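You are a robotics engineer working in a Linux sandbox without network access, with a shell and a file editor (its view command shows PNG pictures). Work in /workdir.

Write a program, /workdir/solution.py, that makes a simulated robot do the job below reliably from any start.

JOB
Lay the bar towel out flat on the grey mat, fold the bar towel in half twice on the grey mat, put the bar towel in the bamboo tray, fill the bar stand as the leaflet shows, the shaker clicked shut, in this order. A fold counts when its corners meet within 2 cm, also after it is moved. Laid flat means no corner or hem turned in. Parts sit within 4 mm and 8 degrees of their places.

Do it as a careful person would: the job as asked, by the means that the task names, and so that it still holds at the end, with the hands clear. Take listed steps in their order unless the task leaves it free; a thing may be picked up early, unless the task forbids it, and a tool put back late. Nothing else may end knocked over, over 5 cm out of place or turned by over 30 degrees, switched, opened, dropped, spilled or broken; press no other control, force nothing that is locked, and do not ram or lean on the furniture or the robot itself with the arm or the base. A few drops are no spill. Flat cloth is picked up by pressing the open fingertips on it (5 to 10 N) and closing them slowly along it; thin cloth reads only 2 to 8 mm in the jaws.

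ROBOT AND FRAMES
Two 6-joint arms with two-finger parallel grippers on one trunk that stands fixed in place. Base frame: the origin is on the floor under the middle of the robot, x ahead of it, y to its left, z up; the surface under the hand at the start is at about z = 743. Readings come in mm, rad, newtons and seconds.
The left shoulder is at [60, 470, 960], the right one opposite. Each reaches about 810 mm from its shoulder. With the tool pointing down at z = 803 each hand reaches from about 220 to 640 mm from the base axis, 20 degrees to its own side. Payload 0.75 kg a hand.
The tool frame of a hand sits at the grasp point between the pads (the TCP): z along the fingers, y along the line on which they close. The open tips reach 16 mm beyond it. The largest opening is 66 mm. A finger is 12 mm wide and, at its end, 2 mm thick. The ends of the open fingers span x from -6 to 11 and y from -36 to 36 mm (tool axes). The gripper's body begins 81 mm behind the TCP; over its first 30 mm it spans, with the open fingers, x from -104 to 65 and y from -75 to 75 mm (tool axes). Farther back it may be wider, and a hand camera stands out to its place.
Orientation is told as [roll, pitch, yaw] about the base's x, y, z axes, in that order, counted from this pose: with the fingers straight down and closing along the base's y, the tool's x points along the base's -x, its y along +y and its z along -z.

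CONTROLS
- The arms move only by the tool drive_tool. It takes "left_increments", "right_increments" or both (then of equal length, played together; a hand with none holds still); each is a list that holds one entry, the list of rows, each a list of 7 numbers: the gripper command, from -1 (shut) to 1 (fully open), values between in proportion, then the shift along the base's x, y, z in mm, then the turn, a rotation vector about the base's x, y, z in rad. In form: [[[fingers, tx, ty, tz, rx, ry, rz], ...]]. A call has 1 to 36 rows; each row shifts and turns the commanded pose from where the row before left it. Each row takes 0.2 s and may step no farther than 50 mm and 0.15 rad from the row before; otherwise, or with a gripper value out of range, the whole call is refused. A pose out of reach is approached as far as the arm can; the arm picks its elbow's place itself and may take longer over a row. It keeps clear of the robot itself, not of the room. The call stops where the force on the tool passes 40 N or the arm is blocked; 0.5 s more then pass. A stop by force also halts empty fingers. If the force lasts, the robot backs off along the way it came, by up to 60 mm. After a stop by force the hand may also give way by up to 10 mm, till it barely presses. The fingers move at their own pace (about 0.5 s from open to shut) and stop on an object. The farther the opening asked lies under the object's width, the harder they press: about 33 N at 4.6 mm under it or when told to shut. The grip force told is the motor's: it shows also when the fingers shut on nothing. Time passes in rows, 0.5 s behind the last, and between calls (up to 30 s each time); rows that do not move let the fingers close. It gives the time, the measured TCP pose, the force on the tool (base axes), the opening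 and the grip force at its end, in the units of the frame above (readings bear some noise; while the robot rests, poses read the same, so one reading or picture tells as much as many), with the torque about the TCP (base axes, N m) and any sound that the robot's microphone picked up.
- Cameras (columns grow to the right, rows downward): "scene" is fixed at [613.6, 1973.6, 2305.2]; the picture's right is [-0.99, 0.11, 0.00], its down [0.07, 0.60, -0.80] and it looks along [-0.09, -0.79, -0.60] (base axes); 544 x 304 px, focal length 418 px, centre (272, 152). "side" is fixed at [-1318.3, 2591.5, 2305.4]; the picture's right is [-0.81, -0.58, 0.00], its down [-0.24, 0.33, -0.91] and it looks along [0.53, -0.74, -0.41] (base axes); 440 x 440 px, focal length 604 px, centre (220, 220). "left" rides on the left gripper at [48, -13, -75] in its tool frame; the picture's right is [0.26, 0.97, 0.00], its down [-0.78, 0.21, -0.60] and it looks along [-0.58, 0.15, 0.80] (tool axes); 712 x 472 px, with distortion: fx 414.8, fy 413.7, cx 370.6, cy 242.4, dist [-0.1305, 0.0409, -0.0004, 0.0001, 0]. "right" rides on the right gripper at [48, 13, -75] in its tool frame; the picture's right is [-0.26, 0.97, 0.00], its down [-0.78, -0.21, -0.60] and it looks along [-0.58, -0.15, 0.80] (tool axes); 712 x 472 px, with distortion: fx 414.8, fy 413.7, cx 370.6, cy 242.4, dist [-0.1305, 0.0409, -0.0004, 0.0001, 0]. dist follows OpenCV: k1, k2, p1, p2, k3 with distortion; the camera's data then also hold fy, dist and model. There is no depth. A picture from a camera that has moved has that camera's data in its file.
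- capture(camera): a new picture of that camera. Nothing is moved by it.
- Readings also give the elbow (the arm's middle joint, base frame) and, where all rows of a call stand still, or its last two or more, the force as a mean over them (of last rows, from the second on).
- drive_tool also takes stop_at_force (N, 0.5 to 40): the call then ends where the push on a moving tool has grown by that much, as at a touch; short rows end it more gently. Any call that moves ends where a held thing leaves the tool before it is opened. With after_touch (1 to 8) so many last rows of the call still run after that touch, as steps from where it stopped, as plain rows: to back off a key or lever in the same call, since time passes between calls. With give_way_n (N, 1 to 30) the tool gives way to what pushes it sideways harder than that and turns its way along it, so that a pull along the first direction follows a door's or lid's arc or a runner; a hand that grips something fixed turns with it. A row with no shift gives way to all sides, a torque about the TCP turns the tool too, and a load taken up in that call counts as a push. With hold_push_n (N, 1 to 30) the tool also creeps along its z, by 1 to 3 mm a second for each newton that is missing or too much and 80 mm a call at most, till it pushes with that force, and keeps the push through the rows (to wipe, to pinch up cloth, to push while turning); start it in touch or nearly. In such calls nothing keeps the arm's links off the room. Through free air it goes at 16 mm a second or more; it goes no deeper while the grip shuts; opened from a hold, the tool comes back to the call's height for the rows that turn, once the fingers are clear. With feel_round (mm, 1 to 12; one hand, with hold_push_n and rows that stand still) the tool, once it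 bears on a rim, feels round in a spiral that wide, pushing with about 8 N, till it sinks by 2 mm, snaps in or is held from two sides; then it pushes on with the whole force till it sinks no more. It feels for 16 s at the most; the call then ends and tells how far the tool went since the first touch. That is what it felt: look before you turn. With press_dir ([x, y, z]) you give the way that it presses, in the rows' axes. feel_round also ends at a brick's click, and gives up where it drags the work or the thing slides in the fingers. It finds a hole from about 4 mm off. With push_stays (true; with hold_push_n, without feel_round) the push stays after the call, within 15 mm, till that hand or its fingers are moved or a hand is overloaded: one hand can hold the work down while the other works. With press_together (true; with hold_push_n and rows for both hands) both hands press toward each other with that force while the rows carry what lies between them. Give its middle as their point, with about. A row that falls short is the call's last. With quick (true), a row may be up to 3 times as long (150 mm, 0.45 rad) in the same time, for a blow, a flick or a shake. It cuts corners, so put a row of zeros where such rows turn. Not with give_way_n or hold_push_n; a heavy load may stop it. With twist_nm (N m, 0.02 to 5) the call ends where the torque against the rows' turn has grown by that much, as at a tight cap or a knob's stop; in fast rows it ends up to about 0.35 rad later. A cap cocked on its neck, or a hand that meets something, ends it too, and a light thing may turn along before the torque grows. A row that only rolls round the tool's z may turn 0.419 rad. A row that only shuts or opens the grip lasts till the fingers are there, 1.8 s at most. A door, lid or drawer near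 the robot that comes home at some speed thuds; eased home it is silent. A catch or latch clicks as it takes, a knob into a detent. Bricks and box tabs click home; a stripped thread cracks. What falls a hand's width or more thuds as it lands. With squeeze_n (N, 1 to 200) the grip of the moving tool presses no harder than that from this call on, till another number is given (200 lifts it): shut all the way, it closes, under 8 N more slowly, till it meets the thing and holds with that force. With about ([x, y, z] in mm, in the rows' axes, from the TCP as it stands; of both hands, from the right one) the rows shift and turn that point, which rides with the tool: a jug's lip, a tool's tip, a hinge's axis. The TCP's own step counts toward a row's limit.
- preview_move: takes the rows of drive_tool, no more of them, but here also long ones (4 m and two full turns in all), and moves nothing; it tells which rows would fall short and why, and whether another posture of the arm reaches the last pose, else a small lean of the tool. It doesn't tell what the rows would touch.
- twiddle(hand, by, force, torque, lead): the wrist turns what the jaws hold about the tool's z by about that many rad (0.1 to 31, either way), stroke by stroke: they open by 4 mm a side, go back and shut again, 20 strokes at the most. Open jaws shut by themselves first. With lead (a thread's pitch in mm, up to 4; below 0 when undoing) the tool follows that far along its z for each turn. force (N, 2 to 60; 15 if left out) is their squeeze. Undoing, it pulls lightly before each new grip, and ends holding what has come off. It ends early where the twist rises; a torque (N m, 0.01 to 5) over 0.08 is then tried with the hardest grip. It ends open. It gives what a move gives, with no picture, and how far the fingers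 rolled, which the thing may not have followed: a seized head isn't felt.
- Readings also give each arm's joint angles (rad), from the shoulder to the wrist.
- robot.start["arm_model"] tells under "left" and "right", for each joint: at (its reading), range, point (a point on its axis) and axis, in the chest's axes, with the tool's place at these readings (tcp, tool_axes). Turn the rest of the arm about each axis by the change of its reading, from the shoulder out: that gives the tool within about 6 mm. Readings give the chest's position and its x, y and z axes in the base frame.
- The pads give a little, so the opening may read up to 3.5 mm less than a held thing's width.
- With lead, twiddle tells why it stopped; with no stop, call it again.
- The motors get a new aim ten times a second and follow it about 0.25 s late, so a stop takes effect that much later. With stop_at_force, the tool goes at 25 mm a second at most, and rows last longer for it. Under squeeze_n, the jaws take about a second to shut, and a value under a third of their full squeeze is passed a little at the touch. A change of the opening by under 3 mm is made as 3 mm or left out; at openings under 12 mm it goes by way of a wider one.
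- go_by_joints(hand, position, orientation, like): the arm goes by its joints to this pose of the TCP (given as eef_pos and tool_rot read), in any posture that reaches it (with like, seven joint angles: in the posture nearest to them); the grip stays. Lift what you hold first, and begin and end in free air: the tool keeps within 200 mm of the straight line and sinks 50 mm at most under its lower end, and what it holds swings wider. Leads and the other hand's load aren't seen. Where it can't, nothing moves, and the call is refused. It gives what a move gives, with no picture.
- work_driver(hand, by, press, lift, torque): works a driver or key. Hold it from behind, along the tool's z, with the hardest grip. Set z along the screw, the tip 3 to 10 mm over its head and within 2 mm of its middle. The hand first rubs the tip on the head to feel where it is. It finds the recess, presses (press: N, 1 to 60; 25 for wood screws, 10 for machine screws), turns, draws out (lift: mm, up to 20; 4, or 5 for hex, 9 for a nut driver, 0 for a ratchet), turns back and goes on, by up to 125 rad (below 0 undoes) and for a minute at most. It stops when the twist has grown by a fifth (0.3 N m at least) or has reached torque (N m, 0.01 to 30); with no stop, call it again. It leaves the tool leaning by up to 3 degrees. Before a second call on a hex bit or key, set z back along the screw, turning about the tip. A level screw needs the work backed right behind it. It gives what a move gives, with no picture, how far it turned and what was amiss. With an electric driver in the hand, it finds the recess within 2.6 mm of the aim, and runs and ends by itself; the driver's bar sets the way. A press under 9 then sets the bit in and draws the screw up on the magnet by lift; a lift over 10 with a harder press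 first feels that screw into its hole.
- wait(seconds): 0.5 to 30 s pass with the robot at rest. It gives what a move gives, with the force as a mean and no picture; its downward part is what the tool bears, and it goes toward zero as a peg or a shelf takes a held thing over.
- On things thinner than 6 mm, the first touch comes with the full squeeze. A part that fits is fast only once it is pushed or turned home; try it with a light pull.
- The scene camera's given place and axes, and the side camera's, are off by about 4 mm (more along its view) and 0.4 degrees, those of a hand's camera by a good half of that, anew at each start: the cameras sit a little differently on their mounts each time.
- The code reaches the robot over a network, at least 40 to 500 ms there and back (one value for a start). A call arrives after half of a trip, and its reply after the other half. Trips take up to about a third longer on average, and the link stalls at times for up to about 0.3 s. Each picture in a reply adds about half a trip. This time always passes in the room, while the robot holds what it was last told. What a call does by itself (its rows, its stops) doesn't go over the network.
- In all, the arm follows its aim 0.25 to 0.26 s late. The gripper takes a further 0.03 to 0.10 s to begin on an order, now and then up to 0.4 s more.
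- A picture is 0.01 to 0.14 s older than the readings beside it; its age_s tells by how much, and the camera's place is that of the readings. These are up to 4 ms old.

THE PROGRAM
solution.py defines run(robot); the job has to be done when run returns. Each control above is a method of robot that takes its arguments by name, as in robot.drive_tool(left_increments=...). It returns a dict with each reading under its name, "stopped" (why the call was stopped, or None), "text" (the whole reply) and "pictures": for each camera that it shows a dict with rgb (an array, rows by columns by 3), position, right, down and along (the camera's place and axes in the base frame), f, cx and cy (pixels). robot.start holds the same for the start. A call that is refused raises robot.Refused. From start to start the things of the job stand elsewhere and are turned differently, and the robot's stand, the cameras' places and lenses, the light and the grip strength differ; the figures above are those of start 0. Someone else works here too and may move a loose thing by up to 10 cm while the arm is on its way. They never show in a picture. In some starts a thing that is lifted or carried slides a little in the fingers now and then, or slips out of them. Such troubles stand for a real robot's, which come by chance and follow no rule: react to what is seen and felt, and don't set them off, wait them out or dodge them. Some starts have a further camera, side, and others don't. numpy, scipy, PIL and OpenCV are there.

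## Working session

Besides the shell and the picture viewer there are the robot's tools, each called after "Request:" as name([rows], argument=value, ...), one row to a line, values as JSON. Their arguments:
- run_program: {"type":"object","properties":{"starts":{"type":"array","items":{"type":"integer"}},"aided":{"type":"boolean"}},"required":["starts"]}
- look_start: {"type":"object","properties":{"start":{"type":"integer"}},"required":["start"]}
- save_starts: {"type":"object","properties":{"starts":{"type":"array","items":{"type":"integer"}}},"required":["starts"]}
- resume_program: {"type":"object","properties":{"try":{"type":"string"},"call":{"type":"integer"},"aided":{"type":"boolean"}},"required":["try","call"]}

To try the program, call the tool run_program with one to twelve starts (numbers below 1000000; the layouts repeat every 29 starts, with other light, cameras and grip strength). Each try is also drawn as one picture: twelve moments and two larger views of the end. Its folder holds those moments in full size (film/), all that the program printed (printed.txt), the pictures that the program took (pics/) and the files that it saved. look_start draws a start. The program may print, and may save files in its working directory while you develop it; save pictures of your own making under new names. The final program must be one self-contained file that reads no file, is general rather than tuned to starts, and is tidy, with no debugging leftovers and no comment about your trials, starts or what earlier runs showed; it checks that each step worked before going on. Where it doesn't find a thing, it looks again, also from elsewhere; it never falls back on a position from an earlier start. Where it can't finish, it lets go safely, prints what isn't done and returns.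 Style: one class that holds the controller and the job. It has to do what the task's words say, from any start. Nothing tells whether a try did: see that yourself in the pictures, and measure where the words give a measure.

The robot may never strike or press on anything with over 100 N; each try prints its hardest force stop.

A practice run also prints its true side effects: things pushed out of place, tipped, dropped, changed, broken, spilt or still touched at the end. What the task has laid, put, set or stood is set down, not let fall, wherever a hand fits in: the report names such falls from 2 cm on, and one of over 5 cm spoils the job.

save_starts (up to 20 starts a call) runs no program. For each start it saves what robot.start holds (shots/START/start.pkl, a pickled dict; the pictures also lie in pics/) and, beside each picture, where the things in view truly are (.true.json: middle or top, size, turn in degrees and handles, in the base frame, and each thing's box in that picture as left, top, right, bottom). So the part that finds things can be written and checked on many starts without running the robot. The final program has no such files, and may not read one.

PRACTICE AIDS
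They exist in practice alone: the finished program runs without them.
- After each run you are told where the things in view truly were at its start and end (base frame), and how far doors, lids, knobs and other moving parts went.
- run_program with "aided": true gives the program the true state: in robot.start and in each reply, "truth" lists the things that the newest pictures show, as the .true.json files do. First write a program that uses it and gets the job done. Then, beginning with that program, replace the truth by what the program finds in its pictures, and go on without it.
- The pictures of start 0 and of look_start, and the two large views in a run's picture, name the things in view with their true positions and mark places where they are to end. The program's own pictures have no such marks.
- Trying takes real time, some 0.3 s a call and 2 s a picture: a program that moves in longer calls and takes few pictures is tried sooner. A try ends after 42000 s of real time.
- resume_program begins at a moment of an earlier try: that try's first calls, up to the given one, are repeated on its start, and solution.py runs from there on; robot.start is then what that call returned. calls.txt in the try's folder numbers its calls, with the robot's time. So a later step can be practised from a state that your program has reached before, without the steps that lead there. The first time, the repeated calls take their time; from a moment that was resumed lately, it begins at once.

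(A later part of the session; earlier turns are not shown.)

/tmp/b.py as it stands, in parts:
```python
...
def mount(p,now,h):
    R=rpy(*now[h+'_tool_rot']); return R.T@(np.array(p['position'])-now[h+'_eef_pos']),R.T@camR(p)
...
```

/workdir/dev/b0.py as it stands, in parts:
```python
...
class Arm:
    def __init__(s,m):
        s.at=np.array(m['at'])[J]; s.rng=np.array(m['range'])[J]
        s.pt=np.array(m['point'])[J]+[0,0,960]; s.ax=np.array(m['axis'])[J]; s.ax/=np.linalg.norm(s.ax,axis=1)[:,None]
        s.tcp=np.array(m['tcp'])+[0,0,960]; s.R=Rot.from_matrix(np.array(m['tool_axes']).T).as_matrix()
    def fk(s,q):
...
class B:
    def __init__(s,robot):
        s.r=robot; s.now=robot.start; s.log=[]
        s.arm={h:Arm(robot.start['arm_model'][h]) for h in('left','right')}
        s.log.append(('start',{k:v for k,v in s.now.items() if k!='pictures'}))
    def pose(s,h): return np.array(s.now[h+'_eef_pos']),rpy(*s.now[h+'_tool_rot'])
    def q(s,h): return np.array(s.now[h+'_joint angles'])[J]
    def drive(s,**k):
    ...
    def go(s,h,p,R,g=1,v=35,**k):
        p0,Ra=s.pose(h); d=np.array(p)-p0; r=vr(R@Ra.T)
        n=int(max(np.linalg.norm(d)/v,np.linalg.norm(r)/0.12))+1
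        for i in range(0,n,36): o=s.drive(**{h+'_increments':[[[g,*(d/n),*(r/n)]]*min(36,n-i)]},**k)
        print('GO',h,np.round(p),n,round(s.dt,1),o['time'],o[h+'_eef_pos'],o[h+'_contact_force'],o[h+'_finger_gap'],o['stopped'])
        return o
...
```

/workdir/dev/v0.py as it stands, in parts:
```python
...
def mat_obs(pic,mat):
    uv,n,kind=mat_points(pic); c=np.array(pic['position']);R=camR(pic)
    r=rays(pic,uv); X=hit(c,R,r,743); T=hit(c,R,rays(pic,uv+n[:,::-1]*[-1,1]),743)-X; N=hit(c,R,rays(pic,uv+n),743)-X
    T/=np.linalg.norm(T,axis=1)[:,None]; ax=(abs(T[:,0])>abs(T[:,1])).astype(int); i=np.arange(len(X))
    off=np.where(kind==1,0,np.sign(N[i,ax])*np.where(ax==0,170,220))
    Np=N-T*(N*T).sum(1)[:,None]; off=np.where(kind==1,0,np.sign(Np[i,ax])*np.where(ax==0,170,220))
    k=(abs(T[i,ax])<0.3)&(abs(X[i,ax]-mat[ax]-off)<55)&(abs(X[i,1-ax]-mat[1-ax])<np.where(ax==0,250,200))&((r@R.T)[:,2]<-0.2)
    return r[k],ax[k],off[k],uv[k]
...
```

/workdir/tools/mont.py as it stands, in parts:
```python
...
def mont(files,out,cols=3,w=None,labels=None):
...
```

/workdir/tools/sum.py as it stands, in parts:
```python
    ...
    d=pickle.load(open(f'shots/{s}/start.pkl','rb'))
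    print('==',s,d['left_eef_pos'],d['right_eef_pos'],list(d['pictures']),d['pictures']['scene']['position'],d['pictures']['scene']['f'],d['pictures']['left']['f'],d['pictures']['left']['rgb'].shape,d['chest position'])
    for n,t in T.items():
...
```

```bash
cd /workdir; mkdir -p src
cat > src/00_head.py <<'E'
"""Fold the bar towel into its tray, then fill the bar stand as the leaflet shows.

Lengths are in mm and angles in rad. A pose is a pair (position, rotation matrix) in the base frame.
"""
import cv2
import numpy as np
from scipy import ndimage
from scipy.optimize import least_squares
from scipy.spatial.transform import Rotation

HANDS = ("left", "right")
SIDE = {"left": 1, "right": -1}
OTHER = {"left": "right", "right": "left"}
UP = np.array([0.0, 0.0, 1.0])
FINGERS_DOWN = np.diag([-1.0, 1.0, -1.0])

JOINTS = [0, 1, 3, 4, 5, 6]
JOINT_PLAY = np.array([2.5, 14.5, 5.5, 2.0, 4.5, 2.5]) * 1e-3
JOINT_SAG = np.array([0.0, 4.0, 4.0, 0.0, 0.0, 0.0]) * 1e-3
# Expected size of an arm's errors: joint zeros, bending per N m of its own weight, shift of its foot.
ARM_ERROR = np.r_[np.radians([1, 1, 1, 3, 3, 3]), np.radians([0.01, 0.1, 0.2, 0.3, 0.6, 0.3]), 6, 3, 2]

FULL_OPENING = 66.0
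TIP = np.array([3.5, 0.0, 15.7])
# Straight edges of a finger in the tool frame; y counts outward from the pad.
FINGER_EDGES = np.array([[[7.0, 0.0, 15.65], [0.0, 0.0, 15.69]],
                         [[-2.91, 0.32, 12.0], [-12.57, 2.97, -15.0]],
                         [[8.78, 3.97, 12.0], [13.31, 13.18, -10.0]]])

TABLE_Z = 740.0
MAT_Z = 743.0
MAT_HALF = np.array([170.0, 220.0])
E
cat > src/05_funcs.py <<'E'


class Trouble(Exception):
    """A step of the job cannot be carried out."""


def norm(v):
    return np.linalg.norm(v, axis=-1)


def unit(v):
    v = np.asarray(v, float)
    return v / np.maximum(np.linalg.norm(v, axis=-1, keepdims=True), 1e-12)


def turn(vector):
    return Rotation.from_rotvec(vector).as_matrix()


def turn_vector(matrix):
    return Rotation.from_matrix(matrix).as_rotvec()


def wrap(angle):
    return (angle + np.pi) % (2 * np.pi) - np.pi


def bearing(v):
    return np.arctan2(v[1], v[0])


def compass(angle):
    return np.stack([np.cos(angle), np.sin(angle), np.zeros_like(angle)], axis=-1)


def at_height(point, z):
    return np.array([point[0], point[1], z], float)


def attitude(heading, lean=0.0, spin=0.0):
    """Tool rotation with the fingers swung by lean from straight down toward heading, then spun about them."""
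    return turn(heading * UP) @ turn([0.0, -lean, 0.0]) @ FINGERS_DOWN @ turn(-spin * UP)


def sample(image, pixels):
    """Interpolated values of a one-channel image at (column, row) places of any shape."""
    return ndimage.map_coordinates(image, [pixels[..., 1], pixels[..., 0]], order=1, mode="nearest")


def soften(residuals, scale):
    """Residuals under a Cauchy loss, so that outliers weigh little in a least-squares fit."""
    return np.sign(residuals) * scale * np.sqrt(np.log1p((residuals / scale) ** 2))


def lens_rays(view, pixels):
    """Rays through pixels, in the camera's axes."""
    pixels = np.asarray(pixels, float).reshape(-1, 1, 2)
    if not len(pixels):
        return np.zeros((0, 3))
    matrix = np.array([[view["f"], 0, view["cx"]], [0, view["fy"], view["cy"]], [0, 0, 1]])
    flat = cv2.undistortPointsIter(pixels, matrix, np.asarray(view["dist"]), None, None, (3, 20, 1e-6))
    return np.c_[flat.reshape(-1, 2), np.ones(len(pixels))]


def rays(view, pixels):
    return unit(lens_rays(view, pixels) @ view["axes"].T)


def on_level(view, pixels, z):
    """Where the rays through pixels meet the level plane at height z."""
    ray = rays(view, pixels)
    return view["eye"] + ray * ((z - view["eye"][2]) / np.minimum(ray[:, 2], -1e-3))[:, None]


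def project(view, points):
    """Pixels of points; those behind the camera or far beside its view land well outside the picture."""
    local = (np.asarray(points, float) - view["eye"]) @ view["axes"]
    flat = np.clip(local[..., :2] / np.maximum(local[..., 2:], 1e-3), -3, 3)
    x, y = flat[..., 0], flat[..., 1]
    k1, k2, p1, p2, k3 = view["dist"]
    r2 = x * x + y * y
    radial = 1 + r2 * (k1 + r2 * (k2 + r2 * k3))
    u = x * radial + 2 * p1 * x * y + p2 * (r2 + 2 * x * x)
    v = y * radial + p1 * (r2 + 2 * y * y) + 2 * p2 * x * y
    return np.stack([view["f"] * u + view["cx"], view["fy"] * v + view["cy"]], axis=-1)


def in_picture(view, pixels, margin=4):
    size = np.array(view["rgb"].shape[1::-1])
    return ((pixels >= margin) & (pixels < size - margin)).all(axis=-1)


def meet(origins, directions):
    """The point nearest to several rays, and its largest distance from them."""
    across = np.eye(3) - np.einsum("ni,nj->nij", directions, directions)
    point = np.linalg.lstsq(across.sum(0), np.einsum("nij,nj->i", across, origins), rcond=None)[0]
    return point, norm(np.einsum("nij,nj->ni", across, point - np.asarray(origins))).max()


def disc(radius):
    return cv2.getStructuringElement(cv2.MORPH_ELLIPSE, (2 * radius + 1, 2 * radius + 1))


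def grow(mask, radius):
    """Dilate a mask, or erode it for a negative radius."""
    change = cv2.dilate if radius > 0 else cv2.erode
    return change(mask.astype(np.uint8), disc(abs(radius))) > 0
E
cat > src/10_arm.py <<'E'


class Bartender:
    """Controls the two arms and does the job."""

    def __init__(self, robot):
        self.robot = robot
        self.now = robot.start
        self.arm = {hand: self.read_arm(robot.start, hand) for hand in HANDS}
        self.error = {hand: np.zeros(len(ARM_ERROR)) for hand in HANDS}
        self.slack = {hand: np.zeros(6) for hand in HANDS}
        self.opening = {hand: FULL_OPENING for hand in HANDS}
        self.mount = {hand: self.read_mount(robot.start, hand) for hand in HANDS}
        self.finger_shadow = {}
        self.mat = None
        self.mat_yaw = 0.0
        #INIT

    # ------------------------------------------------------------------ kinematics

    @staticmethod
    def read_arm(start, hand):
        model = start["arm_model"][hand]
        chest = np.array(start["chest position"])
        return {"at": np.array(model["at"])[JOINTS], "range": np.array(model["range"])[JOINTS],
                "points": np.array(model["point"])[JOINTS] + chest, "axes": unit(np.array(model["axis"])[JOINTS]),
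                "tcp": np.array(model["tcp"]) + chest,
                "tool": Rotation.from_matrix(np.array(model["tool_axes"]).T).as_matrix()}

    @staticmethod
    def read_pose(reply, hand):
        rotation = Rotation.from_euler("xyz", reply[hand + "_tool_rot"]).as_matrix() @ FINGERS_DOWN
        return np.array(reply[hand + "_eef_pos"], float), rotation

    def read_mount(self, start, hand):
        picture = start["pictures"][hand]
        position, rotation = self.read_pose(start, hand)
        axes = Rotation.from_matrix(np.c_[picture["right"], picture["down"], picture["along"]]).as_matrix()
        return rotation.T @ (picture["position"] - position), rotation.T @ axes

    def chain(self, hand, joints):
        """The arm as its motors tell it: TCP, tool rotation, and a point and the axis of each joint."""
        arm = self.arm[hand]
        steps = turn(arm["axes"] * (joints - arm["at"])[:, None])
        rotation, shift = np.eye(3), np.zeros(3)
        points, axes = np.empty((6, 3)), np.empty((6, 3))
        for i, step in enumerate(steps):
            points[i] = rotation @ arm["points"][i] + shift
            axes[i] = rotation @ arm["axes"][i]
            rotation = rotation @ step
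            shift = points[i] - rotation @ arm["points"][i]
        return rotation @ arm["tcp"] + shift, rotation @ arm["tool"], points, axes

    def weight_torque(self, hand, joints):
        _, rotation, points, axes = self.chain(hand, joints)
        centres = np.array([points[1:3].mean(0), points[[2, 4]].mean(0), points[4] + rotation @ [10, 0, 80]])
        borne = np.array([0.8, 0.7, 0.8]) * (np.arange(6)[:, None] <= [1, 2, 5])
        lever = borne @ centres - borne.sum(1)[:, None] * points
        return 9.81e-3 * (lever[:, 0] * axes[:, 1] - lever[:, 1] * axes[:, 0])

    def invert(self, hand, pose, seed, margin):
        """Joint angles at which the chain takes a pose, or None."""
        low, high = (self.arm[hand]["range"] + [margin, -margin]).T
        joints = np.array(seed, float)
        for _ in range(30):
            position, rotation, points, axes = self.chain(hand, joints)
            miss = np.r_[(pose[0] - position) / 300, turn_vector(pose[1] @ rotation.T)]
            if norm(miss) < 1e-4:
                return joints
            jacobian = np.c_[np.cross(axes, position - points) / 300, axes]
            step = np.linalg.solve(jacobian @ jacobian.T + 1e-4 * np.eye(6), jacobian @ miss)
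            joints = np.clip(joints + step * min(1.0, 0.5 / np.abs(step).max()), low, high)
        return None

    def joints(self, hand):
        rounded = np.array(self.now[hand + "_joint angles"])[JOINTS]
        fine = self.invert(hand, self.read_pose(self.now, hand), rounded, -0.1)
        return rounded if fine is None or np.abs(fine - rounded).max() > 0.02 else fine

    def true_pose(self, hand, joints, error=None, torque=None):
        error = self.error[hand] if error is None else error
        torque = self.weight_torque(hand, joints) if torque is None else torque
        position, rotation, _, _ = self.chain(hand, joints + error[:6] + error[6:12] * torque)
        return position + error[12:], rotation

    def pose(self, hand):
        return self.true_pose(hand, self.joints(hand))

    def tip(self, hand):
        position, rotation = self.pose(hand)
        return position + rotation @ TIP

    def shoulder(self, hand):
        return self.arm[hand]["points"][1]

    def outward(self, hand, point):
        """Heading from a hand's shoulder to a point."""
        return bearing(np.asarray(point)[:2] - self.shoulder(hand)[:2])

    def reach(self, hand, pose, seed=None):
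        """Joint readings at which the hand truly takes a pose, or None if it cannot with ease."""
        error = self.error[hand]
        if norm(pose[0] - 200 * pose[1][:, 2] - self.shoulder(hand) - error[12:]) > 598:
            return None
        if seed is None:
            heading = self.outward(hand, pose[0])
            spin = wrap(bearing(pose[1][:, 1]) - np.pi / 2 - heading)
            seed = np.array([-SIDE[hand] * heading, 0.4, 1.5, 0.0, 1.2, SIDE[hand] * spin])
        joints = self.invert(hand, (pose[0] - error[12:], pose[1]), seed, 0.08)
        if joints is None:
            return None
        return joints - error[:6] - error[6:12] * self.weight_torque(hand, joints)

    # ------------------------------------------------------------------ motion

    def gap(self, hand):
        return self.now[hand + "_finger_gap"]

    def force(self, hand):
        return np.array(self.now.get(hand + "_mean force", self.now[hand + "_contact_force"]))

    def drive(self, steps, openings=None, **options):
        """Send rows of (shift, turn) for one or both hands. Tells why they were stopped, if they were."""
        rows = {}
        for hand, step in steps.items():
            wanted = np.broadcast_to((openings or {}).get(hand, self.opening[hand]), len(step))
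            rows[hand] = np.c_[np.clip(wanted / FULL_OPENING * 2 - 1, -1, 1), step]
            self.opening[hand] = float(wanted[-1])
        for first in range(0, max(map(len, rows.values())), 36):
            batch = {hand + "_increments": [row[first:first + 36].tolist()] for hand, row in rows.items()}
            self.now = self.robot.drive_tool(**batch, **options)
            if self.now["stopped"]:
                break
        return self.now["stopped"]

    def aim_of(self, hand, joints):
        """The commanded pose that holds the joints there, against their friction and the arm's weight."""
        return self.chain(hand, joints + self.slack[hand] - JOINT_SAG * self.weight_torque(hand, joints))[:2]

    def follow(self, tracks, **options):
        """Lead the joints through equally long lists of angles, taking up their play on the way."""
        steps = {}
        for hand, track in tracks.items():
            last = self.joints(hand)
            aims = [self.aim_of(hand, last)]
            for joints in track:
                taken_up = np.clip((joints - last) / 0.0015, -1, 1) * 2 * JOINT_PLAY
                self.slack[hand] = np.clip(self.slack[hand] + taken_up, -JOINT_PLAY, JOINT_PLAY)
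                aims.append(self.aim_of(hand, joints))
                last = joints
            steps[hand] = np.array([np.r_[b[0] - a[0], turn_vector(b[1] @ a[1].T)] for a, b in zip(aims, aims[1:])])
        room = 3 if options.get("quick") else 1
        sizes = [np.maximum(norm(step[:, :3]) / 49, norm(step[:, 3:]) / 0.147) for step in steps.values()]
        pieces = (np.max(sizes, axis=0) / room).astype(int) + 1
        return self.drive({hand: np.repeat(step / pieces[:, None], pieces, axis=0) for hand, step in steps.items()},
                          **options)

    def glide(self, paths, step=35.0, **options):
        """Move hands in straight lines through equally long lists of poses, by about step each row."""
        last = {hand: self.pose(hand) for hand in paths}
        tracks = {hand: [self.joints(hand)] for hand in paths}
        for poses in zip(*paths.values()):
            legs = {hand: (pose[0] - last[hand][0], turn_vector(pose[1] @ last[hand][1].T))
                    for hand, pose in zip(paths, poses)}
            count = int(max(max(norm(shift) / step, norm(spin) / max(0.13, step / 330)) for shift, spin in legs.values())) + 1
            for hand, (shift, spin) in legs.items():
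                for part in np.arange(1, count + 1) / count:
                    pose = last[hand][0] + part * shift, turn(part * spin) @ last[hand][1]
                    joints = self.reach(hand, pose, tracks[hand][-1])
                    if joints is None:
                        raise Trouble(f"the {hand} hand cannot reach {np.round(pose[0])}")
                    tracks[hand].append(joints)
            last = dict(zip(paths, poses))
        return self.follow({hand: track[1:] for hand, track in tracks.items()}, **options)

    def swing(self, goals, **options):
        """Move hands through free air by evenly turning their joints."""
        ends, count = {}, 1
        for hand, pose in goals.items():
            ends[hand] = self.reach(hand, pose)
            if ends[hand] is None:
                raise Trouble(f"the {hand} hand cannot reach {np.round(pose[0])}")
            count = max(count, int(np.abs(ends[hand] - self.joints(hand)).max() / 0.14) + 1,
                        int(norm(pose[0] - self.pose(hand)[0]) / 40) + 1)
        return self.follow({hand: np.linspace(self.joints(hand), end, count + 1)[1:] for hand, end in ends.items()},
                           **options)

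    def settle(self, goals, within=1.5, tries=3):
        """Correct what the soft joints left undone."""
        for _ in range(tries):
            off = {hand: [pose] for hand, pose in goals.items() if norm(self.pose(hand)[0] - pose[0]) > within}
            if not off:
                return
            self.glide(off)

    def shift(self, hands, offset, **options):
        poses = {hand: self.pose(hand) for hand in hands}
        return self.glide({hand: [(pose[0] + offset, pose[1])] for hand, pose in poses.items()}, **options)

    def set_fingers(self, hands, opening, rows=1, **options):
        ramps = {hand: np.linspace(self.gap(hand), opening, rows + 1)[1:] for hand in hands}
        return self.drive({hand: np.zeros((rows, 6)) for hand in hands}, ramps, **options)

    def pause(self, seconds):
        self.now = self.robot.wait(seconds=seconds)
E
cat > src/20_calib.py <<'E'

    # ------------------------------------------------------------------ cameras and calibration

    def look(self, hand):
        """A picture from a hand's camera, with the camera's corrected place."""
        view = dict(self.robot.capture(camera=hand)["pictures"][hand])
        view.update(hand=hand, joints=self.joints(hand), gap=self.gap(hand))
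        view["torque"] = self.weight_torque(hand, view["joints"])
        return self.place_view(view)

    def place_view(self, view, error=None):
        position, rotation = view["tool"] = self.true_pose(view["hand"], view["joints"], error, view["torque"])
        eye, axes = self.mount[view["hand"]]
        view.update(eye=position + rotation @ eye, axes=rotation @ axes)
        return view

    def viewing_pose(self, hand, target, rotation, distance, row=-0.25):
        """The pose in which a camera has the target before it; row shifts the target down the picture."""
        eye, axes = self.mount[hand]
        return target - rotation @ (eye + axes @ unit([0.0, row, 1.0]) * distance), rotation

    @staticmethod
    def crests(strength, normals, where):
        """Sub-pixel places and normals of the pixels at which strength peaks across its normal."""
        rows, columns = np.nonzero(where)
        pixels, normal, middle = np.c_[columns, rows].astype(float), normals[where], strength[where]
        before, after = sample(strength, pixels - normal), sample(strength, pixels + normal)
        peak = (middle > before) & (middle >= after)
        pixels += normal * (0.5 * (before - after) / (before + after - 2 * middle - 1e-6))[:, None]
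        return pixels[peak], normal[peak]

    def mat_marks(self, view):
        """Pixels and normals of the mat's border (normal toward the wood) and of its white cross."""
        image = cv2.GaussianBlur(view["rgb"].astype(np.float32), (0, 0), 1.2)
        light = image.mean(2)
        orange = image[..., 0] - image[..., 2]
        warmth = orange / (3 * light + 15)
        grey = ((warmth < 0.075) & (light > 90) & (image[..., 1] > 0.93 * light)).astype(np.float32)

        slope = np.dstack([cv2.Sobel(orange, -1, 1, 0), cv2.Sobel(orange, -1, 0, 1)]) / 8
        border, out = self.crests(norm(slope), unit(slope), norm(slope) > 5)
        keep = ((sample(grey, border - 4 * out) > 0.9) & (sample(grey, border - 9 * out) > 0.9)
                & (sample(warmth, border + 4 * out) > 0.1) & (sample(light, border + 4 * out) > 65))
        border, out = border[keep], out[keep]

        xx, yy, xy = (cv2.Sobel(light, -1, *order) / 4 for order in ((2, 0), (0, 2), (1, 1)))
        ridge = np.hypot((xx - yy) / 2, xy) - (xx + yy) / 2
        cross, over = self.crests(ridge, compass(0.5 * np.arctan2(-2 * xy, yy - xx))[..., :2], (ridge > 1) & (grey > 0))
        keep = np.ones(len(cross), bool)
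        for step in (7, 11):
            beside = np.array([cross - step * over, cross + step * over])
            shade = sample(light, beside)
            keep &= (sample(light, cross) > shade.max(0) + 5) & (np.ptp(shade, axis=0) < 10)
            keep &= sample(grey, beside).min(0) > 0.9
        pixels, normals = np.r_[border, cross[keep]], np.r_[out, over[keep]]
        inside = np.flatnonzero(in_picture(view, pixels, 7))[::5]
        return pixels[inside], normals[inside], inside < len(border)

    def mat_lines(self, view):
        """For each mark: its ray, the mat axis across its line, the line's offset, and its place on the table."""
        if "marks" not in view:
            view["marks"] = self.mat_marks(view)
        pixels, normals, is_border = view["marks"]
        places = on_level(view, pixels, MAT_Z)
        along = unit(on_level(view, pixels + normals[:, ::-1] * [-1, 1], MAT_Z) - places)
        across = np.cross(UP, along) @ turn(self.mat_yaw * UP)
        axis = np.abs(across).argmax(1)
        facing = across[np.arange(len(axis)), axis]
        keep = (np.abs(facing) > 0.95) & (rays(view, pixels)[:, 2] < -0.2)
        offset = is_border * np.sign(facing) * MAT_HALF[axis]
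        return lens_rays(view, pixels)[keep], axis[keep], offset[keep], places[keep]

    def find_mat(self, views):
        """A rough middle of the mat: the place that most marks agree on."""
        _, axis, offset, places = map(np.concatenate, zip(*map(self.mat_lines, views)))
        middle = []
        for i, span in enumerate(((300, 560), (-200, 200))):
            votes = (places[:, i] - offset)[axis == i]
            choices = np.arange(*span, 5.0)
            support = np.exp(-((votes - choices[:, None]) / 25) ** 2).sum(1)
            if support.max() < 30:
                return None
            middle.append(choices[support.argmax()])
        return at_height(middle, MAT_Z)

    def fit_mount(self, hand, views):
        """Find how a camera sits on its hand from the outline of the open fingers."""
        bright = np.percentile([view["rgb"].max(2) for view in views], 70, axis=0).astype(np.float32)
        self.finger_shadow[hand] = grow(bright < 0.6 * np.percentile(bright, 80), 3)
        bright = cv2.GaussianBlur(bright, (0, 0), 1)
        half = views[0]["gap"] / 2
        edges = np.concatenate([(FINGER_EDGES + [0, half, 0]) * [1, side, 1] for side in (-1, 1)])
        cores = np.repeat([[3, -half, 8], [3, half, 8]], len(FINGER_EDGES), axis=0)
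        points = np.linspace(edges[:, 0], edges[:, 1], 12, axis=1)
        eye, axes = self.mount[hand]

        def camera(change):
            return dict(views[0], eye=eye + 3.0 * change[:3], axes=turn(0.004 * change[3:]) @ axes)

        change = np.zeros(6)
        for width, scale in ((40, 10.0), (20, 3.0), (5, 1.0)):
            pixels = project(camera(change), points)
            out = unit(pixels[:, -1] - pixels[:, 0])[:, ::-1] * [-1, 1]
            out *= np.sign(((pixels[:, 0] - project(camera(change), cores)) * out).sum(1))[:, None]
            steps = np.arange(-width, width, 0.25)
            profile = sample(bright, pixels[:, :, None] + steps[:, None] * out[:, None, None])
            found = pixels + steps[(profile[..., 6:] - profile[..., :-6]).argmax(2) + 3][..., None] * out[:, None]
            change = least_squares(lambda c: np.r_[soften(
                ((project(camera(c), points) - found) * out[:, None]).sum(2).ravel(), scale), c], change).x
        self.mount[hand] = camera(change)["eye"], camera(change)["axes"]

    def fit_arms(self, views):
        """Find the arms' errors and the mat's place from pictures of the mat. Tells the share of marks that fit."""
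        size = len(ARM_ERROR)

        def adopt(values):
            self.error = {hand: values[i * size:(i + 1) * size] * ARM_ERROR for i, hand in enumerate(HANDS)}
            self.mat, self.mat_yaw = at_height(values[-3:-1] * 100, MAT_Z), values[-1] * 0.05
            for view in views:
                self.place_view(view)

        def misses(values):
            adopt(values)
            frame, result = turn(self.mat_yaw * UP), []
            for view, (ray, axis, offset) in zip(views, marks):
                eye, ray = (view["eye"] - self.mat) @ frame, ray @ view["axes"].T @ frame
                aside = offset - eye[axis]
                result.append(view["f"] * (ray[np.arange(len(axis)), axis] * eye[2] + ray[:, 2] * aside)
                              / np.hypot(aside, eye[2]))
            return np.concatenate(result)

        values = np.r_[self.error["left"] / ARM_ERROR, self.error["right"] / ARM_ERROR, self.mat[:2] / 100,
                       self.mat_yaw / 0.05]
        for gate, scale in ((70, 15.0), (20, 3.0), (6, 1.5)):
            marks = []
            for view in views:
                ray, axis, offset, places = self.mat_lines(view)
                local = ((places - self.mat) @ turn(self.mat_yaw * UP))[:, :2]
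                near = (np.abs(local[np.arange(len(axis)), axis] - offset) < gate) & (np.abs(local) < MAT_HALF + gate).all(1)
                marks.append((ray[near], axis[near], offset[near]))
            values = least_squares(lambda v: np.r_[0.15 * soften(misses(v), scale), v[:-3], v[-1]], values,
                                   max_nfev=12).x
        fits = np.abs(misses(values)) < 2
        return fits.sum() / max(len(fits), 50 * len(views))

    def resting_pose(self, hand):
        return np.array([330.0, SIDE[hand] * 330.0, 1010.0]), attitude(-SIDE[hand] * 0.7, 0.1)

    def calibrate(self):
        """Look at the mat from many sides to learn where the hands truly are."""
        for y, lean in ((170, -0.1), (260, 0.2), (130, -0.3)):
            self.swing({hand: (np.array([340.0, SIDE[hand] * y, 1010.0]), attitude(-SIDE[hand] * 0.9, lean))
                        for hand in HANDS})
            self.mat = self.find_mat([self.look(hand) for hand in HANDS])
            if self.mat is not None:
                break
        else:
            raise Trouble("the grey mat is not to be seen")
        # Hand places from the mat's middle (ahead, outward, up), the view's heading beside it, and the lean.
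        stations = ((-140, 250, 200, 0.0, 0.0), (-130, 430, 220, 0.0, 0.1), (0, 400, 200, 0.1, 0.0),
                    (110, 400, 220, 0.0, 0.0), (100, 270, 200, -0.2, 0.0), (0, 270, 290, 0.2, -0.2),
                    (20, 130, 200, -0.6, 0.0), (-40, 150, 190, 0.0, 0.5), (-120, 100, 260, 0.4, -0.1),
                    (-150, 20, 170, 0.3, 0.1), (-60, 50, 90, 0.0, 0.3), (-110, 150, 260, -0.2, 0.4))
        views = []
        for rise in (0, 30):
            for hand in HANDS:
                self.swing({OTHER[hand]: self.resting_pose(OTHER[hand])})
                for x, y, z, aside, lean in stations:
                    position = self.mat + [x, SIDE[hand] * y, z + rise]
                    heading = bearing(self.mat - position) + SIDE[hand] * aside
                    poses = [(position, attitude(heading, lean + more)) for more in (0, 0.2, 0.4)]
                    poses = [pose for pose in poses if self.reach(hand, pose) is not None]
                    if poses:
                        self.swing({hand: poses[0]})
                        views.append(self.look(hand))
                self.fit_mount(hand, [view for view in views if view["hand"] == hand])
            if self.fit_arms(views) > 0.7:
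                return
        raise Trouble("the arms could not be calibrated on the mat")
E
cat > src/90_main.py <<'E'


def run(robot):
    Bartender(robot).work()
E
cat > tools/build.py <<'E'
import glob,sys,re
s=''.join(open(f).read() for f in sorted(glob.glob('/workdir/src/*.py')))
s=s.replace('        #INIT\n','')
open('/workdir/dev/job.py','w').write(s)
if len(sys.argv)>1:
    s=re.sub(r'(?m)^.*#DBG\n','',s)
    open(sys.argv[1],'w').write(s)
E
cat > dev/rig.py <<'E'
import os
os.environ['OMP_NUM_THREADS']='1'; os.environ['OPENBLAS_NUM_THREADS']='1'
import sys,pickle,time,traceback,re,glob
from job import *
cv2.setNumThreads(1)
np.set_printoptions(precision=1,suppress=True,linewidth=220)
class Tap:
    def __init__(s,robot,rig): s._r=robot; s._g=rig; s.start=robot.start; s.Refused=robot.Refused
    def __getattr__(s,n):
        def f(**k):
            t=time.time(); o=getattr(s._r,n)(**k); g=s._g; g.n+=1
            if o.get('truth'): g.truth.update({x['name']:x for x in o['truth']})
            if n!='capture' and 'time' in o:
                hs=[h for h in HANDS if h+'_increments' in k]
                snd=[l for l in o['text'].split('\n') if re.search('sound|heard|click|thud|short|felt|feel',l)]
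                print(g.n,n,{a:b for a,b in k.items() if 'incr' not in a},'t',o['time'],'real',round(time.time()-t),*[(h[0],len(k[h+'_increments'][0]),o[h+'_eef_pos'],o[h+'_contact_force'],o[h+'_finger_gap']) for h in hs],o['stopped'] or '',snd or '',file=g.calls,flush=True)
            return o
        return f
class Rig(Bartender):
    def __init__(s,robot,state=None):
        s.n=0; s.truth={x['name']:x for x in robot.start.get('truth',[])}
        s.out=open('out.txt','w'); s.calls=open('moves.txt','w'); os.makedirs('v',exist_ok=True)
        s.start_no=int(re.search(r'start(\d+)',os.getcwd()).group(1))
        if state:
            s.__dict__.update(pickle.load(open(state,'rb'))); s.robot=Tap(robot,s); s.now=robot.start if 'left_eef_pos' in robot.start else s.now
        else: super().__init__(Tap(robot,s))
    def say(s,*a): print(f'[{s.n}]',*[np.round(x,2) if isinstance(x,float) else x for x in a],file=s.out,flush=True)
    def state(s): return {k:v for k,v in s.__dict__.items() if k not in('robot','out','calls')}
    def mark(s,name):
        pickle.dump(s.state(),open(f'state_{s.n}_{name}.pkl','wb')); s.say('MARK',name,'t',s.now.get('time'))
    def look(s,hand):
        v=super().look(hand); w={k:x for k,x in v.items() if k!='rgb'}; w['png']=cv2.imencode('.jpg',v['rgb'][...,::-1],[1,97,cv2.IMWRITE_JPEG_SAMPLING_FACTOR,cv2.IMWRITE_JPEG_SAMPLING_FACTOR_444])[1]; w['truth']=dict(s.truth)
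        pickle.dump(w,open(f'v/{s.n:04d}_{hand}.pkl','wb')); v['n']=s.n; return v
    def corners(s): return np.array(s.truth['bar towel']['own_corners'])
    def tw(s):
        t=s.truth.get('bar towel')
        if t: s.say('   TRUE',np.array(t['own_corners']).astype(int).tolist(),t['lies_open'],t['top_z'],{k:v for k,v in t.items() if k not in('name','centre','corners','own_corners','lies_open','top_z','box')} or '')
def loadv(f):
    v=pickle.load(open(f,'rb')); v['rgb']=cv2.imdecode(v['png'],1)[...,::-1].copy(); v['file']=f; v['n']=int(os.path.basename(f)[:4]); return v
class Off(Bartender):
    def __init__(s,f):
        if os.path.isdir(f): f=sorted(glob.glob(f+'/state_*.pkl'),key=os.path.getmtime)[-1]
        s.__dict__.update(pickle.load(open(f,'rb')))
    def say(s,*a): print(*a)
    def tw(s): pass
    def mark(s,n): pass
E
cat > tools/pics.py <<'E'
# pics.py rundir from to [cols width]
import sys; sys.path[:0]=['/workdir/dev','/workdir/tools']
from rig import *; from mont import mont
fs=[f for d in sorted(glob.glob('/workdir/runs/'+sys.argv[1])) for f in sorted(glob.glob(d+'/v/*.pkl')) if int(sys.argv[2])<=int(os.path.basename(f)[:4])<=int(sys.argv[3])]
mont([loadv(f)['rgb'][::-1,::-1,::-1] for f in fs],'/workdir/view/a.jpg',int(sys.argv[4]) if len(sys.argv)>4 else 5,int(sys.argv[5]) if len(sys.argv)>5 else 360,[f.split('start')[1][:-4] for f in fs])
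E
python3 tools/build.py
cat > solution.py <<'E'
import sys; sys.path.insert(0,'/workdir/dev')
from rig import *
def run(robot):
    b=Rig(robot); t=time.process_time()
    b.calibrate(); b.say(time.process_time()-t,b.mat,b.mat_yaw*57,b.error['left']/ARM_ERROR,b.error['right']/ARM_ERROR,b.mount['left'][0],b.mount['right'][0])
    b.swing({h:b.resting_pose(h) for h in HANDS}); b.mark('cal')
    c=np.array(b.truth['bar towel']['centre']); R=attitude(b.outward('right',c),0.35)
    b.swing({'right':(at_height(c,880),R)}); b.glide({'right':[(at_height(c,785),R)]}); b.set_fingers(['right'],0)
    H=np.array([400,0,1180.])
    b.glide({'right':[(at_height(c-[80,0,0],1050),attitude(0.2,0.8)),(H,attitude(1.0,1.3))]},step=45)
    b.swing({'left':(np.array([300,200,950.]),attitude(-1.1,1.2))}); b.look('left'); b.tw()
    def air(h,c,lean=1.45):
        R=attitude(b.outward(h,c),lean); 
        b.glide({h:[(c-R[:,2]*90,R)]}); b.look(h)
        b.glide({h:[(c+R[:,2]*5,R)]}); b.look(h); b.set_fingers([h],0); b.look(h); b.say('gap',b.gap(h)); b.tw()
    cs=b.corners(); i=cs[:,2].argmin(); air('left',cs[i]+[0,0,18])
    b.set_fingers(['right'],66); 
    b.glide({'right':[(np.array([300,-180,1130.]),attitude(1.0,1.0))]}); b.look('right')
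    b.glide({'left':[(np.array([400,0,1220.]),attitude(-1,1.3))],'right':[(np.array([280,-220,1000.]),attitude(1.1,1.2))]}); b.look('right'); b.tw(); b.mark('hang')
    for d in (-.6,.6):
        b.glide({'left':[(np.array([400,0,1220.]),attitude(-1+d,1.3))]}); b.look('right'); b.tw()
    b.robot.capture(camera='scene')
E
```

```text
(no output)
```

Request:
run_program(starts=[16,12,5], aided=true)

```text
start 16: the program crashed; ended at 74 s after 58 calls; force stops 0; side effects: bar towel is still touched; picture: runs/006_start16/film.png
truly, at the start (base frame, mm): bar towel middle [637.0, -445.0, 764.0], its own corners [[690.0, -508.0, 741.0], [737.0, -447.0, 741.0], [686.0, -374.0, 741.0], [603.0, -541.0, 741.0]], 20% lying open; grey mat top [456.0, -30.0, 743.0], turned -90.0 degrees; towel tray top [396.0, -410.0, 746.0], turned -88.0 degrees; bamboo bar stand middle [570.0, 348.0, 755.0], turned -85.0 degrees; gold shaker tin middle [422.0, 498.0, 790.0], turned 27.0 degrees; gold jigger middle [288.0, 229.0, 777.0], turned 23.0 degrees; small bitters bottle middle [410.0, 276.0, 785.0], turned -48.0 degrees; wooden muddler middle [383.0, 361.0, 802.0], turned -112.0 degrees; gold strainer dome middle [305.0, 320.0, 764.0], turned -143.0 degrees; gold shaker cap middle [438.0, 417.0, 751.0], turned 154.0 degrees; bamboo tray middle [396.0, -410.0, 751.0], turned -88.0 degrees
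truly, at the end (base frame, mm): bar towel middle [410.0, -5.0, 1088.0], its own corners [[388.0, -17.0, 880.0], [467.0, 42.0, 995.0], [401.0, 55.0, 1143.0], [472.0, -2.0, 1095.0]], 11% lying open; grey mat top [456.0, -30.0, 743.0], turned -90.0 degrees; towel tray top [396.0, -410.0, 746.0], turned -88.0 degrees; bamboo bar stand middle [570.0, 348.0, 755.0], turned -85.0 degrees; gold shaker tin middle [422.0, 498.0, 790.0], turned 27.0 degrees; gold jigger middle [288.0, 229.0, 777.0], turned 23.0 degrees; small bitters bottle middle [410.0, 276.0, 785.0], turned -48.0 degrees; wooden muddler middle [383.0, 361.0, 802.0], turned -112.0 degrees; gold strainer dome middle [305.0, 320.0, 764.0], turned -143.0 degrees; gold shaker cap middle [438.0, 417.0, 751.0], turned 154.0 degrees
Traceback (most recent call last):
  File "solution.py", line 16, in run
    cs=b.corners(); i=cs[:,2].argmin(); air('left',cs[i]+[0,0,18])
                                        ~~~^^^^^^^^^^^^^^^^^^^^^^^
  File "solution.py", line 14, in air
    b.glide({h:[(c-R[:,2]*90,R)]}); b.look(h)
    ~~~~~~~^^^^^^^^^^^^^^^^^^^^^^^
  File "/workdir/dev/job.py", line 309, in glide
    raise Trouble(f"the {hand} hand cannot reach {np.round(pose[0])}")
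job.Trouble: the left hand cannot reach [316. 142. 932.]

start 12: the program crashed; ended at 79 s after 60 calls; force stops 0; side effects: bar towel is still touched; picture: runs/006_start12/film.png
truly, at the start (base frame, mm): bar towel middle [618.0, -342.0, 762.0], its own corners [[626.0, -412.0, 741.0], [721.0, -370.0, 745.0], [711.0, -289.0, 757.0], [519.0, -365.0, 741.0]], 18% lying open; grey mat top [406.0, 20.0, 743.0], turned -90.0 degrees; towel tray top [343.0, -411.0, 746.0], turned -89.0 degrees; bamboo bar stand middle [589.0, 363.0, 755.0], turned -87.0 degrees; gold shaker tin middle [474.0, 308.0, 790.0], turned -176.0 degrees; gold jigger middle [275.0, 578.0, 777.0], turned 95.0 degrees; small bitters bottle middle [359.0, 334.0, 785.0], turned 52.0 degrees; wooden muddler middle [289.0, 446.0, 802.0], turned -124.0 degrees; gold strainer dome middle [389.0, 466.0, 764.0], turned 32.0 degrees; gold shaker cap middle [304.0, 512.0, 751.0], turned -111.0 degrees
truly, at the end (base frame, mm): bar towel middle [386.0, -3.0, 1077.0], its own corners [[392.0, 24.0, 869.0], [367.0, -39.0, 973.0], [428.0, 57.0, 1136.0], [421.0, -3.0, 1054.0]], 11% lying open; grey mat top [406.0, 20.0, 743.0], turned -90.0 degrees; towel tray top [343.0, -411.0, 746.0], turned -89.0 degrees; bamboo bar stand middle [589.0, 363.0, 755.0], turned -87.0 degrees; gold shaker tin middle [474.0, 308.0, 790.0], turned -176.0 degrees; gold jigger middle [275.0, 578.0, 777.0], turned 95.0 degrees; small bitters bottle middle [359.0, 334.0, 785.0], turned 52.0 degrees; wooden muddler middle [289.0, 446.0, 802.0], turned -124.0 degrees; gold strainer dome middle [389.0, 466.0, 764.0], turned 32.0 degrees; gold shaker cap middle [304.0, 512.0, 751.0], turned -111.0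 degrees
Traceback (most recent call last):
  File "solution.py", line 16, in run
    cs=b.corners(); i=cs[:,2].argmin(); air('left',cs[i]+[0,0,18])
                                        ~~~^^^^^^^^^^^^^^^^^^^^^^^
  File "solution.py", line 14, in air
    b.glide({h:[(c-R[:,2]*90,R)]}); b.look(h)
    ~~~~~~~^^^^^^^^^^^^^^^^^^^^^^^
  File "/workdir/dev/job.py", line 309, in glide
    raise Trouble(f"the {hand} hand cannot reach {np.round(pose[0])}")
job.Trouble: the left hand cannot reach [319. 147. 923.]

start 5: the program crashed; ended at 85 s after 60 calls; force stops 0; side effects: bar towel is still touched; picture: runs/006_start5/film.png
truly, at the start (base frame, mm): bar towel middle [648.0, -414.0, 763.0], its own corners [[668.0, -487.0, 741.0], [753.0, -436.0, 752.0], [682.0, -336.0, 747.0], [584.0, -461.0, 741.0]], 17% lying open; grey mat top [456.0, -30.0, 743.0], turned -90.0 degrees; towel tray top [393.0, -449.0, 746.0], turned -91.0 degrees; bamboo bar stand middle [605.0, 335.0, 755.0], turned 99.0 degrees; gold shaker tin middle [467.0, 451.0, 790.0], turned -12.0 degrees; gold jigger middle [337.0, 256.0, 777.0], turned -60.0 degrees; small bitters bottle middle [395.0, 447.0, 785.0], turned 121.0 degrees; wooden muddler middle [410.0, 381.0, 802.0], turned -84.0 degrees; gold strainer dome middle [499.0, 337.0, 764.0], turned -81.0 degrees; gold shaker cap middle [308.0, 390.0, 751.0], turned 180.0 degrees; bamboo tray middle [393.0, -449.0, 751.0], turned -91.0 degrees
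truly, at the end (base frame, mm): bar towel middle [402.0, 11.0, 1061.0], its own corners [[411.0, 79.0, 855.0], [437.0, 3.0, 950.0], [381.0, 45.0, 1140.0], [450.0, 7.0, 1089.0]], 10% lying open; grey mat top [456.0, -30.0, 743.0], turned -90.0 degrees; towel tray top [393.0, -449.0, 746.0], turned -91.0 degrees; bamboo bar stand middle [605.0, 335.0, 755.0], turned 99.0 degrees; gold shaker tin middle [467.0, 451.0, 790.0], turned -12.0 degrees; gold jigger middle [337.0, 256.0, 777.0], turned -60.0 degrees; small bitters bottle middle [395.0, 447.0, 785.0], turned 121.0 degrees; wooden muddler middle [410.0, 381.0, 802.0], turned -84.0 degrees; gold strainer dome middle [499.0, 337.0, 764.0], turned -81.0 degrees; gold shaker cap middle [308.0, 390.0, 751.0], turned 180.0 degrees
Traceback (most recent call last):
  File "solution.py", line 16, in run
    cs=b.corners(); i=cs[:,2].argmin(); air('left',cs[i]+[0,0,18])
                                        ~~~^^^^^^^^^^^^^^^^^^^^^^^
  File "solution.py", line 14, in air
    b.glide({h:[(c-R[:,2]*90,R)]}); b.look(h)
    ~~~~~~~^^^^^^^^^^^^^^^^^^^^^^^
  File "/workdir/dev/job.py", line 309, in glide
    raise Trouble(f"the {hand} hand cannot reach {np.round(pose[0])}")
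job.Trouble: the left hand cannot reach [335. 164. 906.]
```

```bash
cd /workdir; cat runs/006*/out.txt; python3 tools/pics.py '006*' 55 999 8 240; tail -15 runs/006_start16/moves.txt
```

```text
[53] 4.96 [413.6  22.2 743. ] 0.4 [ 0.3 -0.2 -0.2 -0.5 -0.3  1.  -0.   0.5 -0.1  0.3 -0.3 -0.   0.  -0.5 -0.1] [ 0.3  0.  -0.2 -0.1 -0.9  0.6  0.   0.1 -0.2  0.1 -0.1  0.  -0.   0.5 -0.6] [ 49.4 -11.4 -80.6] [ 47.   12.  -72.7]
[54] MARK cal t 64.5
[60]    TRUE [[392, 23, 869], [367, -39, 973], [428, 58, 1136], [421, -3, 1054]] 0.11 1210.0 
[51] 4.28 [451. -30. 743.] 0.31 [-1.  -0.4  0.2  0.9  0.8 -0.4  0.   0.4  0.3  0.2 -0.5 -0.   0.5  0.1  0.3] [ 0.4  0.  -0.3 -0.1  0.2 -0.2  0.  -0.2  0.1 -0.7  0.1  0.  -0.5 -0.1 -0.8] [ 47.5 -11.5 -71.6] [ 46.5  13.6 -76.3]
[52] MARK cal t 58.6
[58]    TRUE [[387, -17, 880], [467, 42, 995], [401, 55, 1143], [472, -2, 1095]] 0.11 1231.0 
[53] 4.51 [455.8 -32.5 743. ] -0.36 [ 0.9  0.2 -0.2 -0.6 -0.4  0.5  0.  -0.2  0.2 -0.7 -0.  -0.  -0.2 -0.8 -0.3] [ 0.3 -0.1  0.  -0.7  0.4 -0.  -0.   0.2 -0.1  0.1  0.2 -0.   0.2  0.8 -0.1] [ 48.1 -11.4 -74.4] [ 48.2  11.1 -76.1]
[54] MARK cal t 69.4
[60]    TRUE [[411, 79, 855], [437, 2, 950], [381, 45, 1140], [450, 7, 1089]] 0.1 1212.0 
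34 drive_tool {} t 34.8 real 1 ('r', 5, [574.0, -440.3, 964.1], [-6.8, 0.0, -1.7], 66.0)  
36 drive_tool {} t 36.2 real 1 ('r', 4, [567.9, -309.3, 945.2], [-6.7, -1.9, -0.2], 66.0)  
38 drive_tool {} t 38.4 real 1 ('r', 7, [464.5, -309.4, 1027.0], [4.8, 3.0, 1.9], 66.0)  
40 drive_tool {} t 41.5 real 2 ('r', 12, [485.0, -169.7, 947.0], [-4.8, -3.3, -1.1], 66.0)  
42 drive_tool {} t 44.6 real 2 ('r', 12, [426.0, -189.0, 928.6], [4.2, 2.2, -1.0], 66.0)  
44 drive_tool {} t 47.7 real 2 ('r', 12, [342.9, -141.5, 1004.7], [-3.8, -3.9, -1.2], 66.0)  
46 drive_tool {} t 49.6 real 1 ('r', 6, [315.5, -57.7, 915.3], [0.5, -0.7, 1.6], 66.0)  
48 drive_tool {} t 52.1 real 1 ('r', 8, [405.3, -90.2, 831.8], [0.8, 0.9, 1.0], 66.0)  
50 drive_tool {} t 54.0 real 1 ('r', 6, [355.6, -191.4, 1001.1], [3.5, 3.3, 1.3], 66.0)  
52 drive_tool {} t 58.6 real 3 ('l', 4, [336.4, 329.2, 1011.4], [2.2, -1.0, 0.1], 66.0) ('r', 4, [333.7, -328.9, 1012.4], [3.9, 2.2, 0.4], 66.0)  
53 drive_tool {} t 61.0 real 2 ('r', 9, [641.1, -449.2, 884.3], [-4.7, -0.7, 1.1], 66.0)  
54 drive_tool {} t 62.3 real 2 ('r', 3, [642.5, -447.2, 787.3], [1.9, 0.7, 1.2], 66.0)  
55 drive_tool {} t 64.9 real 14 ('r', 1, [641.2, -447.1, 784.3], [-5.0, -0.7, 1.7], 4.2)  
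56 drive_tool {} t 69.3 real 32 ('r', 19, [405.1, -7.4, 1176.4], [-3.5, -2.8, -0.2], 4.0)  
57 drive_tool {} t 73.9 real 30 ('l', 20, [292.5, 196.7, 937.9], [1.3, 1.0, 1.8], 66.0)  
```

View /workdir/view/a.jpg

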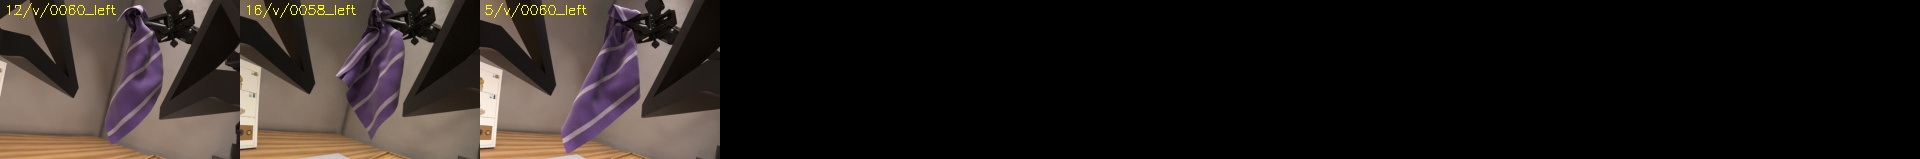

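```bash
cd /workdir; python3 - <<'E'
s=open('src/10_arm.py').read()
a=s.index('    def reach(self'); b=s.index('    # ------------------------------------------------------------------ motion')
s=s[:a]+'''    def posture(self, hand, pose, near=None):
        """Closed-form joint angles with the elbow up, and the forearm rolled least or nearest to given angles."""
        arm = self.arm[hand]
        shoulder, elbow, wrist = arm["points"][[1, 2, 4]]
        upper, lower = norm(elbow - shoulder), norm(wrist - elbow)

        def arm_angles(span):
            length = norm(span)
            lift = np.arccos((upper ** 2 + length ** 2 - lower ** 2) / (2 * upper * length))
            bend = np.arccos((length ** 2 - upper ** 2 - lower ** 2) / (2 * upper * lower))
            return np.array([arm["axes"][0, 2] * bearing(span), np.arccos(span[2] / length) - lift, bend])

        span = pose[0] - norm(arm["tcp"] - wrist) * pose[1][:, 2] - shoulder
        if not 130 < norm(span) < upper + lower - 7:
            return None
        joints = np.r_[arm["at"][:3] + arm_angles(span) - arm_angles(wrist - shoulder), 0, 0, 0]
        _, rotation, _, axes = self.chain(hand, joints)
        frame = np.c_[axes[3], axes[4], np.cross(axes[3], axes[4])]
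        m = frame.T @ pose[1] @ rotation.T @ frame
        roll, pitch, spin = np.arctan2(m[1, 0], -m[2, 0]), np.arccos(min(m[0, 0], 1)), np.arctan2(m[0, 1], m[0, 2])
        if abs(wrap(roll - (0 if near is None else near[3]))) > np.pi / 2:
            roll, pitch, spin = wrap(roll + np.pi), -pitch, wrap(spin + np.pi)
        joints[3:] = roll, pitch, spin * np.sign(axes[3] @ axes[5])
        return joints

    def reach(self, hand, pose, near=None):
        """Joint readings at which the hand truly takes a pose, or None if it cannot with ease."""
        error = self.error[hand]
        joints = self.posture(hand, (pose[0] - error[12:], pose[1]), near)
        low, high = (self.arm[hand]["range"] + [0.1, -0.1]).T
        if joints is None or (joints < low).any() or (joints > high).any():
            return None
        exact = self.invert(hand, (pose[0] - error[12:], pose[1]), joints)
        return exact - error[:6] - error[6:12] * self.weight_torque(hand, exact)

'''+s[b:]
a=s.index('    def invert(self'); b=s.index('    def true_pose')
s=s[:a]+'''    def invert(self, hand, pose, joints):
        """Refine joint angles at which the chain nearly takes a pose."""
        for _ in range(2):
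            position, rotation, points, axes = self.chain(hand, joints)
            miss = np.r_[(pose[0] - position) / 300, turn_vector(pose[1] @ rotation.T)]
            jacobian = np.c_[np.cross(axes, position - points) / 300, axes]
            joints = joints + np.linalg.solve(jacobian @ jacobian.T + 2e-3 * np.eye(6), jacobian @ miss)
        return joints

    def joints(self, hand):
        return self.invert(hand, self.read_pose(self.now, hand), np.array(self.now[hand + "_joint angles"])[JOINTS])

'''+s[b:]
open('src/10_arm.py','w').write(s)
E
python3 tools/build.py
cat > /tmp/a.py <<'E'
import sys; sys.path[:0]=['/workdir/dev','/workdir/tools']
from rig import *
b=Off('runs/006_start16'); np.set_printoptions(precision=2)
for h in HANDS:
  for p,hd,l in(((400,0,900),-.95,1.5),((400,0,1250),-.95,1.05),((450,100,760),-.2,0)):
    P=(np.array(p)*[1,SIDE[h],1.],attitude(hd*SIDE[h],l)); t=time.time(); q=b.reach(h,P); t=time.time()-t; T=b.true_pose(h,q); print(q,T[0]-P[0],turn_vector(T[1]@P[1].T),t)
E
python3 /tmp/a.py
cat > solution.py <<'E'
import sys; sys.path.insert(0,'/workdir/dev')
from rig import *
def run(robot):
    b=Rig(robot)
    try: main(b)
    except Exception: b.say(traceback.format_exc()[-500:])
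def main(b):
    b.calibrate()
    b.swing({h:b.resting_pose(h) for h in HANDS}); b.mark('cal')
    b.swing({'left':(np.array([300,150,1020.]),attitude(-.95,1.3))})
    c=np.array(b.truth['bar towel']['centre']); R=attitude(b.outward('right',c),0.35)
    b.swing({'right':(at_height(c,880),R)}); b.glide({'right':[(at_height(c,785),R)]}); b.set_fingers(['right'],0)
    H=np.array([430,-30,1240.])
    b.glide({'right':[(at_height(c-[40,0,0],1100),attitude(0.2,0.8)),(H,attitude(b.outward('right',H),1.05))]},step=45)
    b.look('left'); b.tw()
    def air(h,c,lean=1.5):
        R=attitude(b.outward(h,c),lean); 
        b.swing({h:(c-R[:,2]*90,R)}); b.look(h)
        b.glide({h:[(c+R[:,2]*0,R)]}); b.look(h); b.set_fingers([h],0); b.look(h); b.say('gap',b.gap(h),b.pose(h)[0],b.joints(h)); b.tw()
    cs=b.corners(); i=cs[:,2].argmin(); air('left',cs[i]+[0,0,18])
    b.set_fingers(['right'],66); 
    b.swing({'right':(np.array([300,-180,1180.]),attitude(.88,1.0))}); b.look('right')
    H=np.array([430,30,1250.]); hd=b.outward('left',H)
    b.swing({'left':(H,attitude(hd,1.1)),'right':(np.array([270,-185,1020.]),attitude(.93,1.4))}); b.look('right'); b.tw(); b.mark('hang')
    b.say(b.joints('left'),b.joints('right'))
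    for d in (-.4,.4):
        b.glide({'left':[(H,attitude(hd+d,1.2))]}); b.look('right'); b.tw()
    b.robot.capture(camera='scene')
E
```

```text
[ 0.97  0.62  1.97 -0.05 -0.99  0.02] [-0.    0.   -0.01] [ 0. -0. -0.] 0.0019223690032958984
[ 0.97  0.23  0.96 -0.04  0.86  0.02] [ 0.01 -0.01  0.  ] [-0. -0. -0.] 0.0009860992431640625
[ 0.78  0.9   1.16 -0.04  1.03  0.58] [ 0.01 -0.01 -0.02] [-0. -0.  0.] 0.0009806156158447266
[ 0.93  0.62  1.96 -0.01 -0.95  0.02] [-0.  0. -0.] [-0. -0.  0.] 0.0010647773742675781
[ 0.93  0.25  0.93  0.02  0.91 -0.01] [-0.  0.  0.] [0. 0. 0.] 0.0010335445404052734
[0.75 0.91 1.14 0.01 1.09 0.56] [-0.  0.  0.] [ 0.  0. -0.] 0.001035928726196289
```

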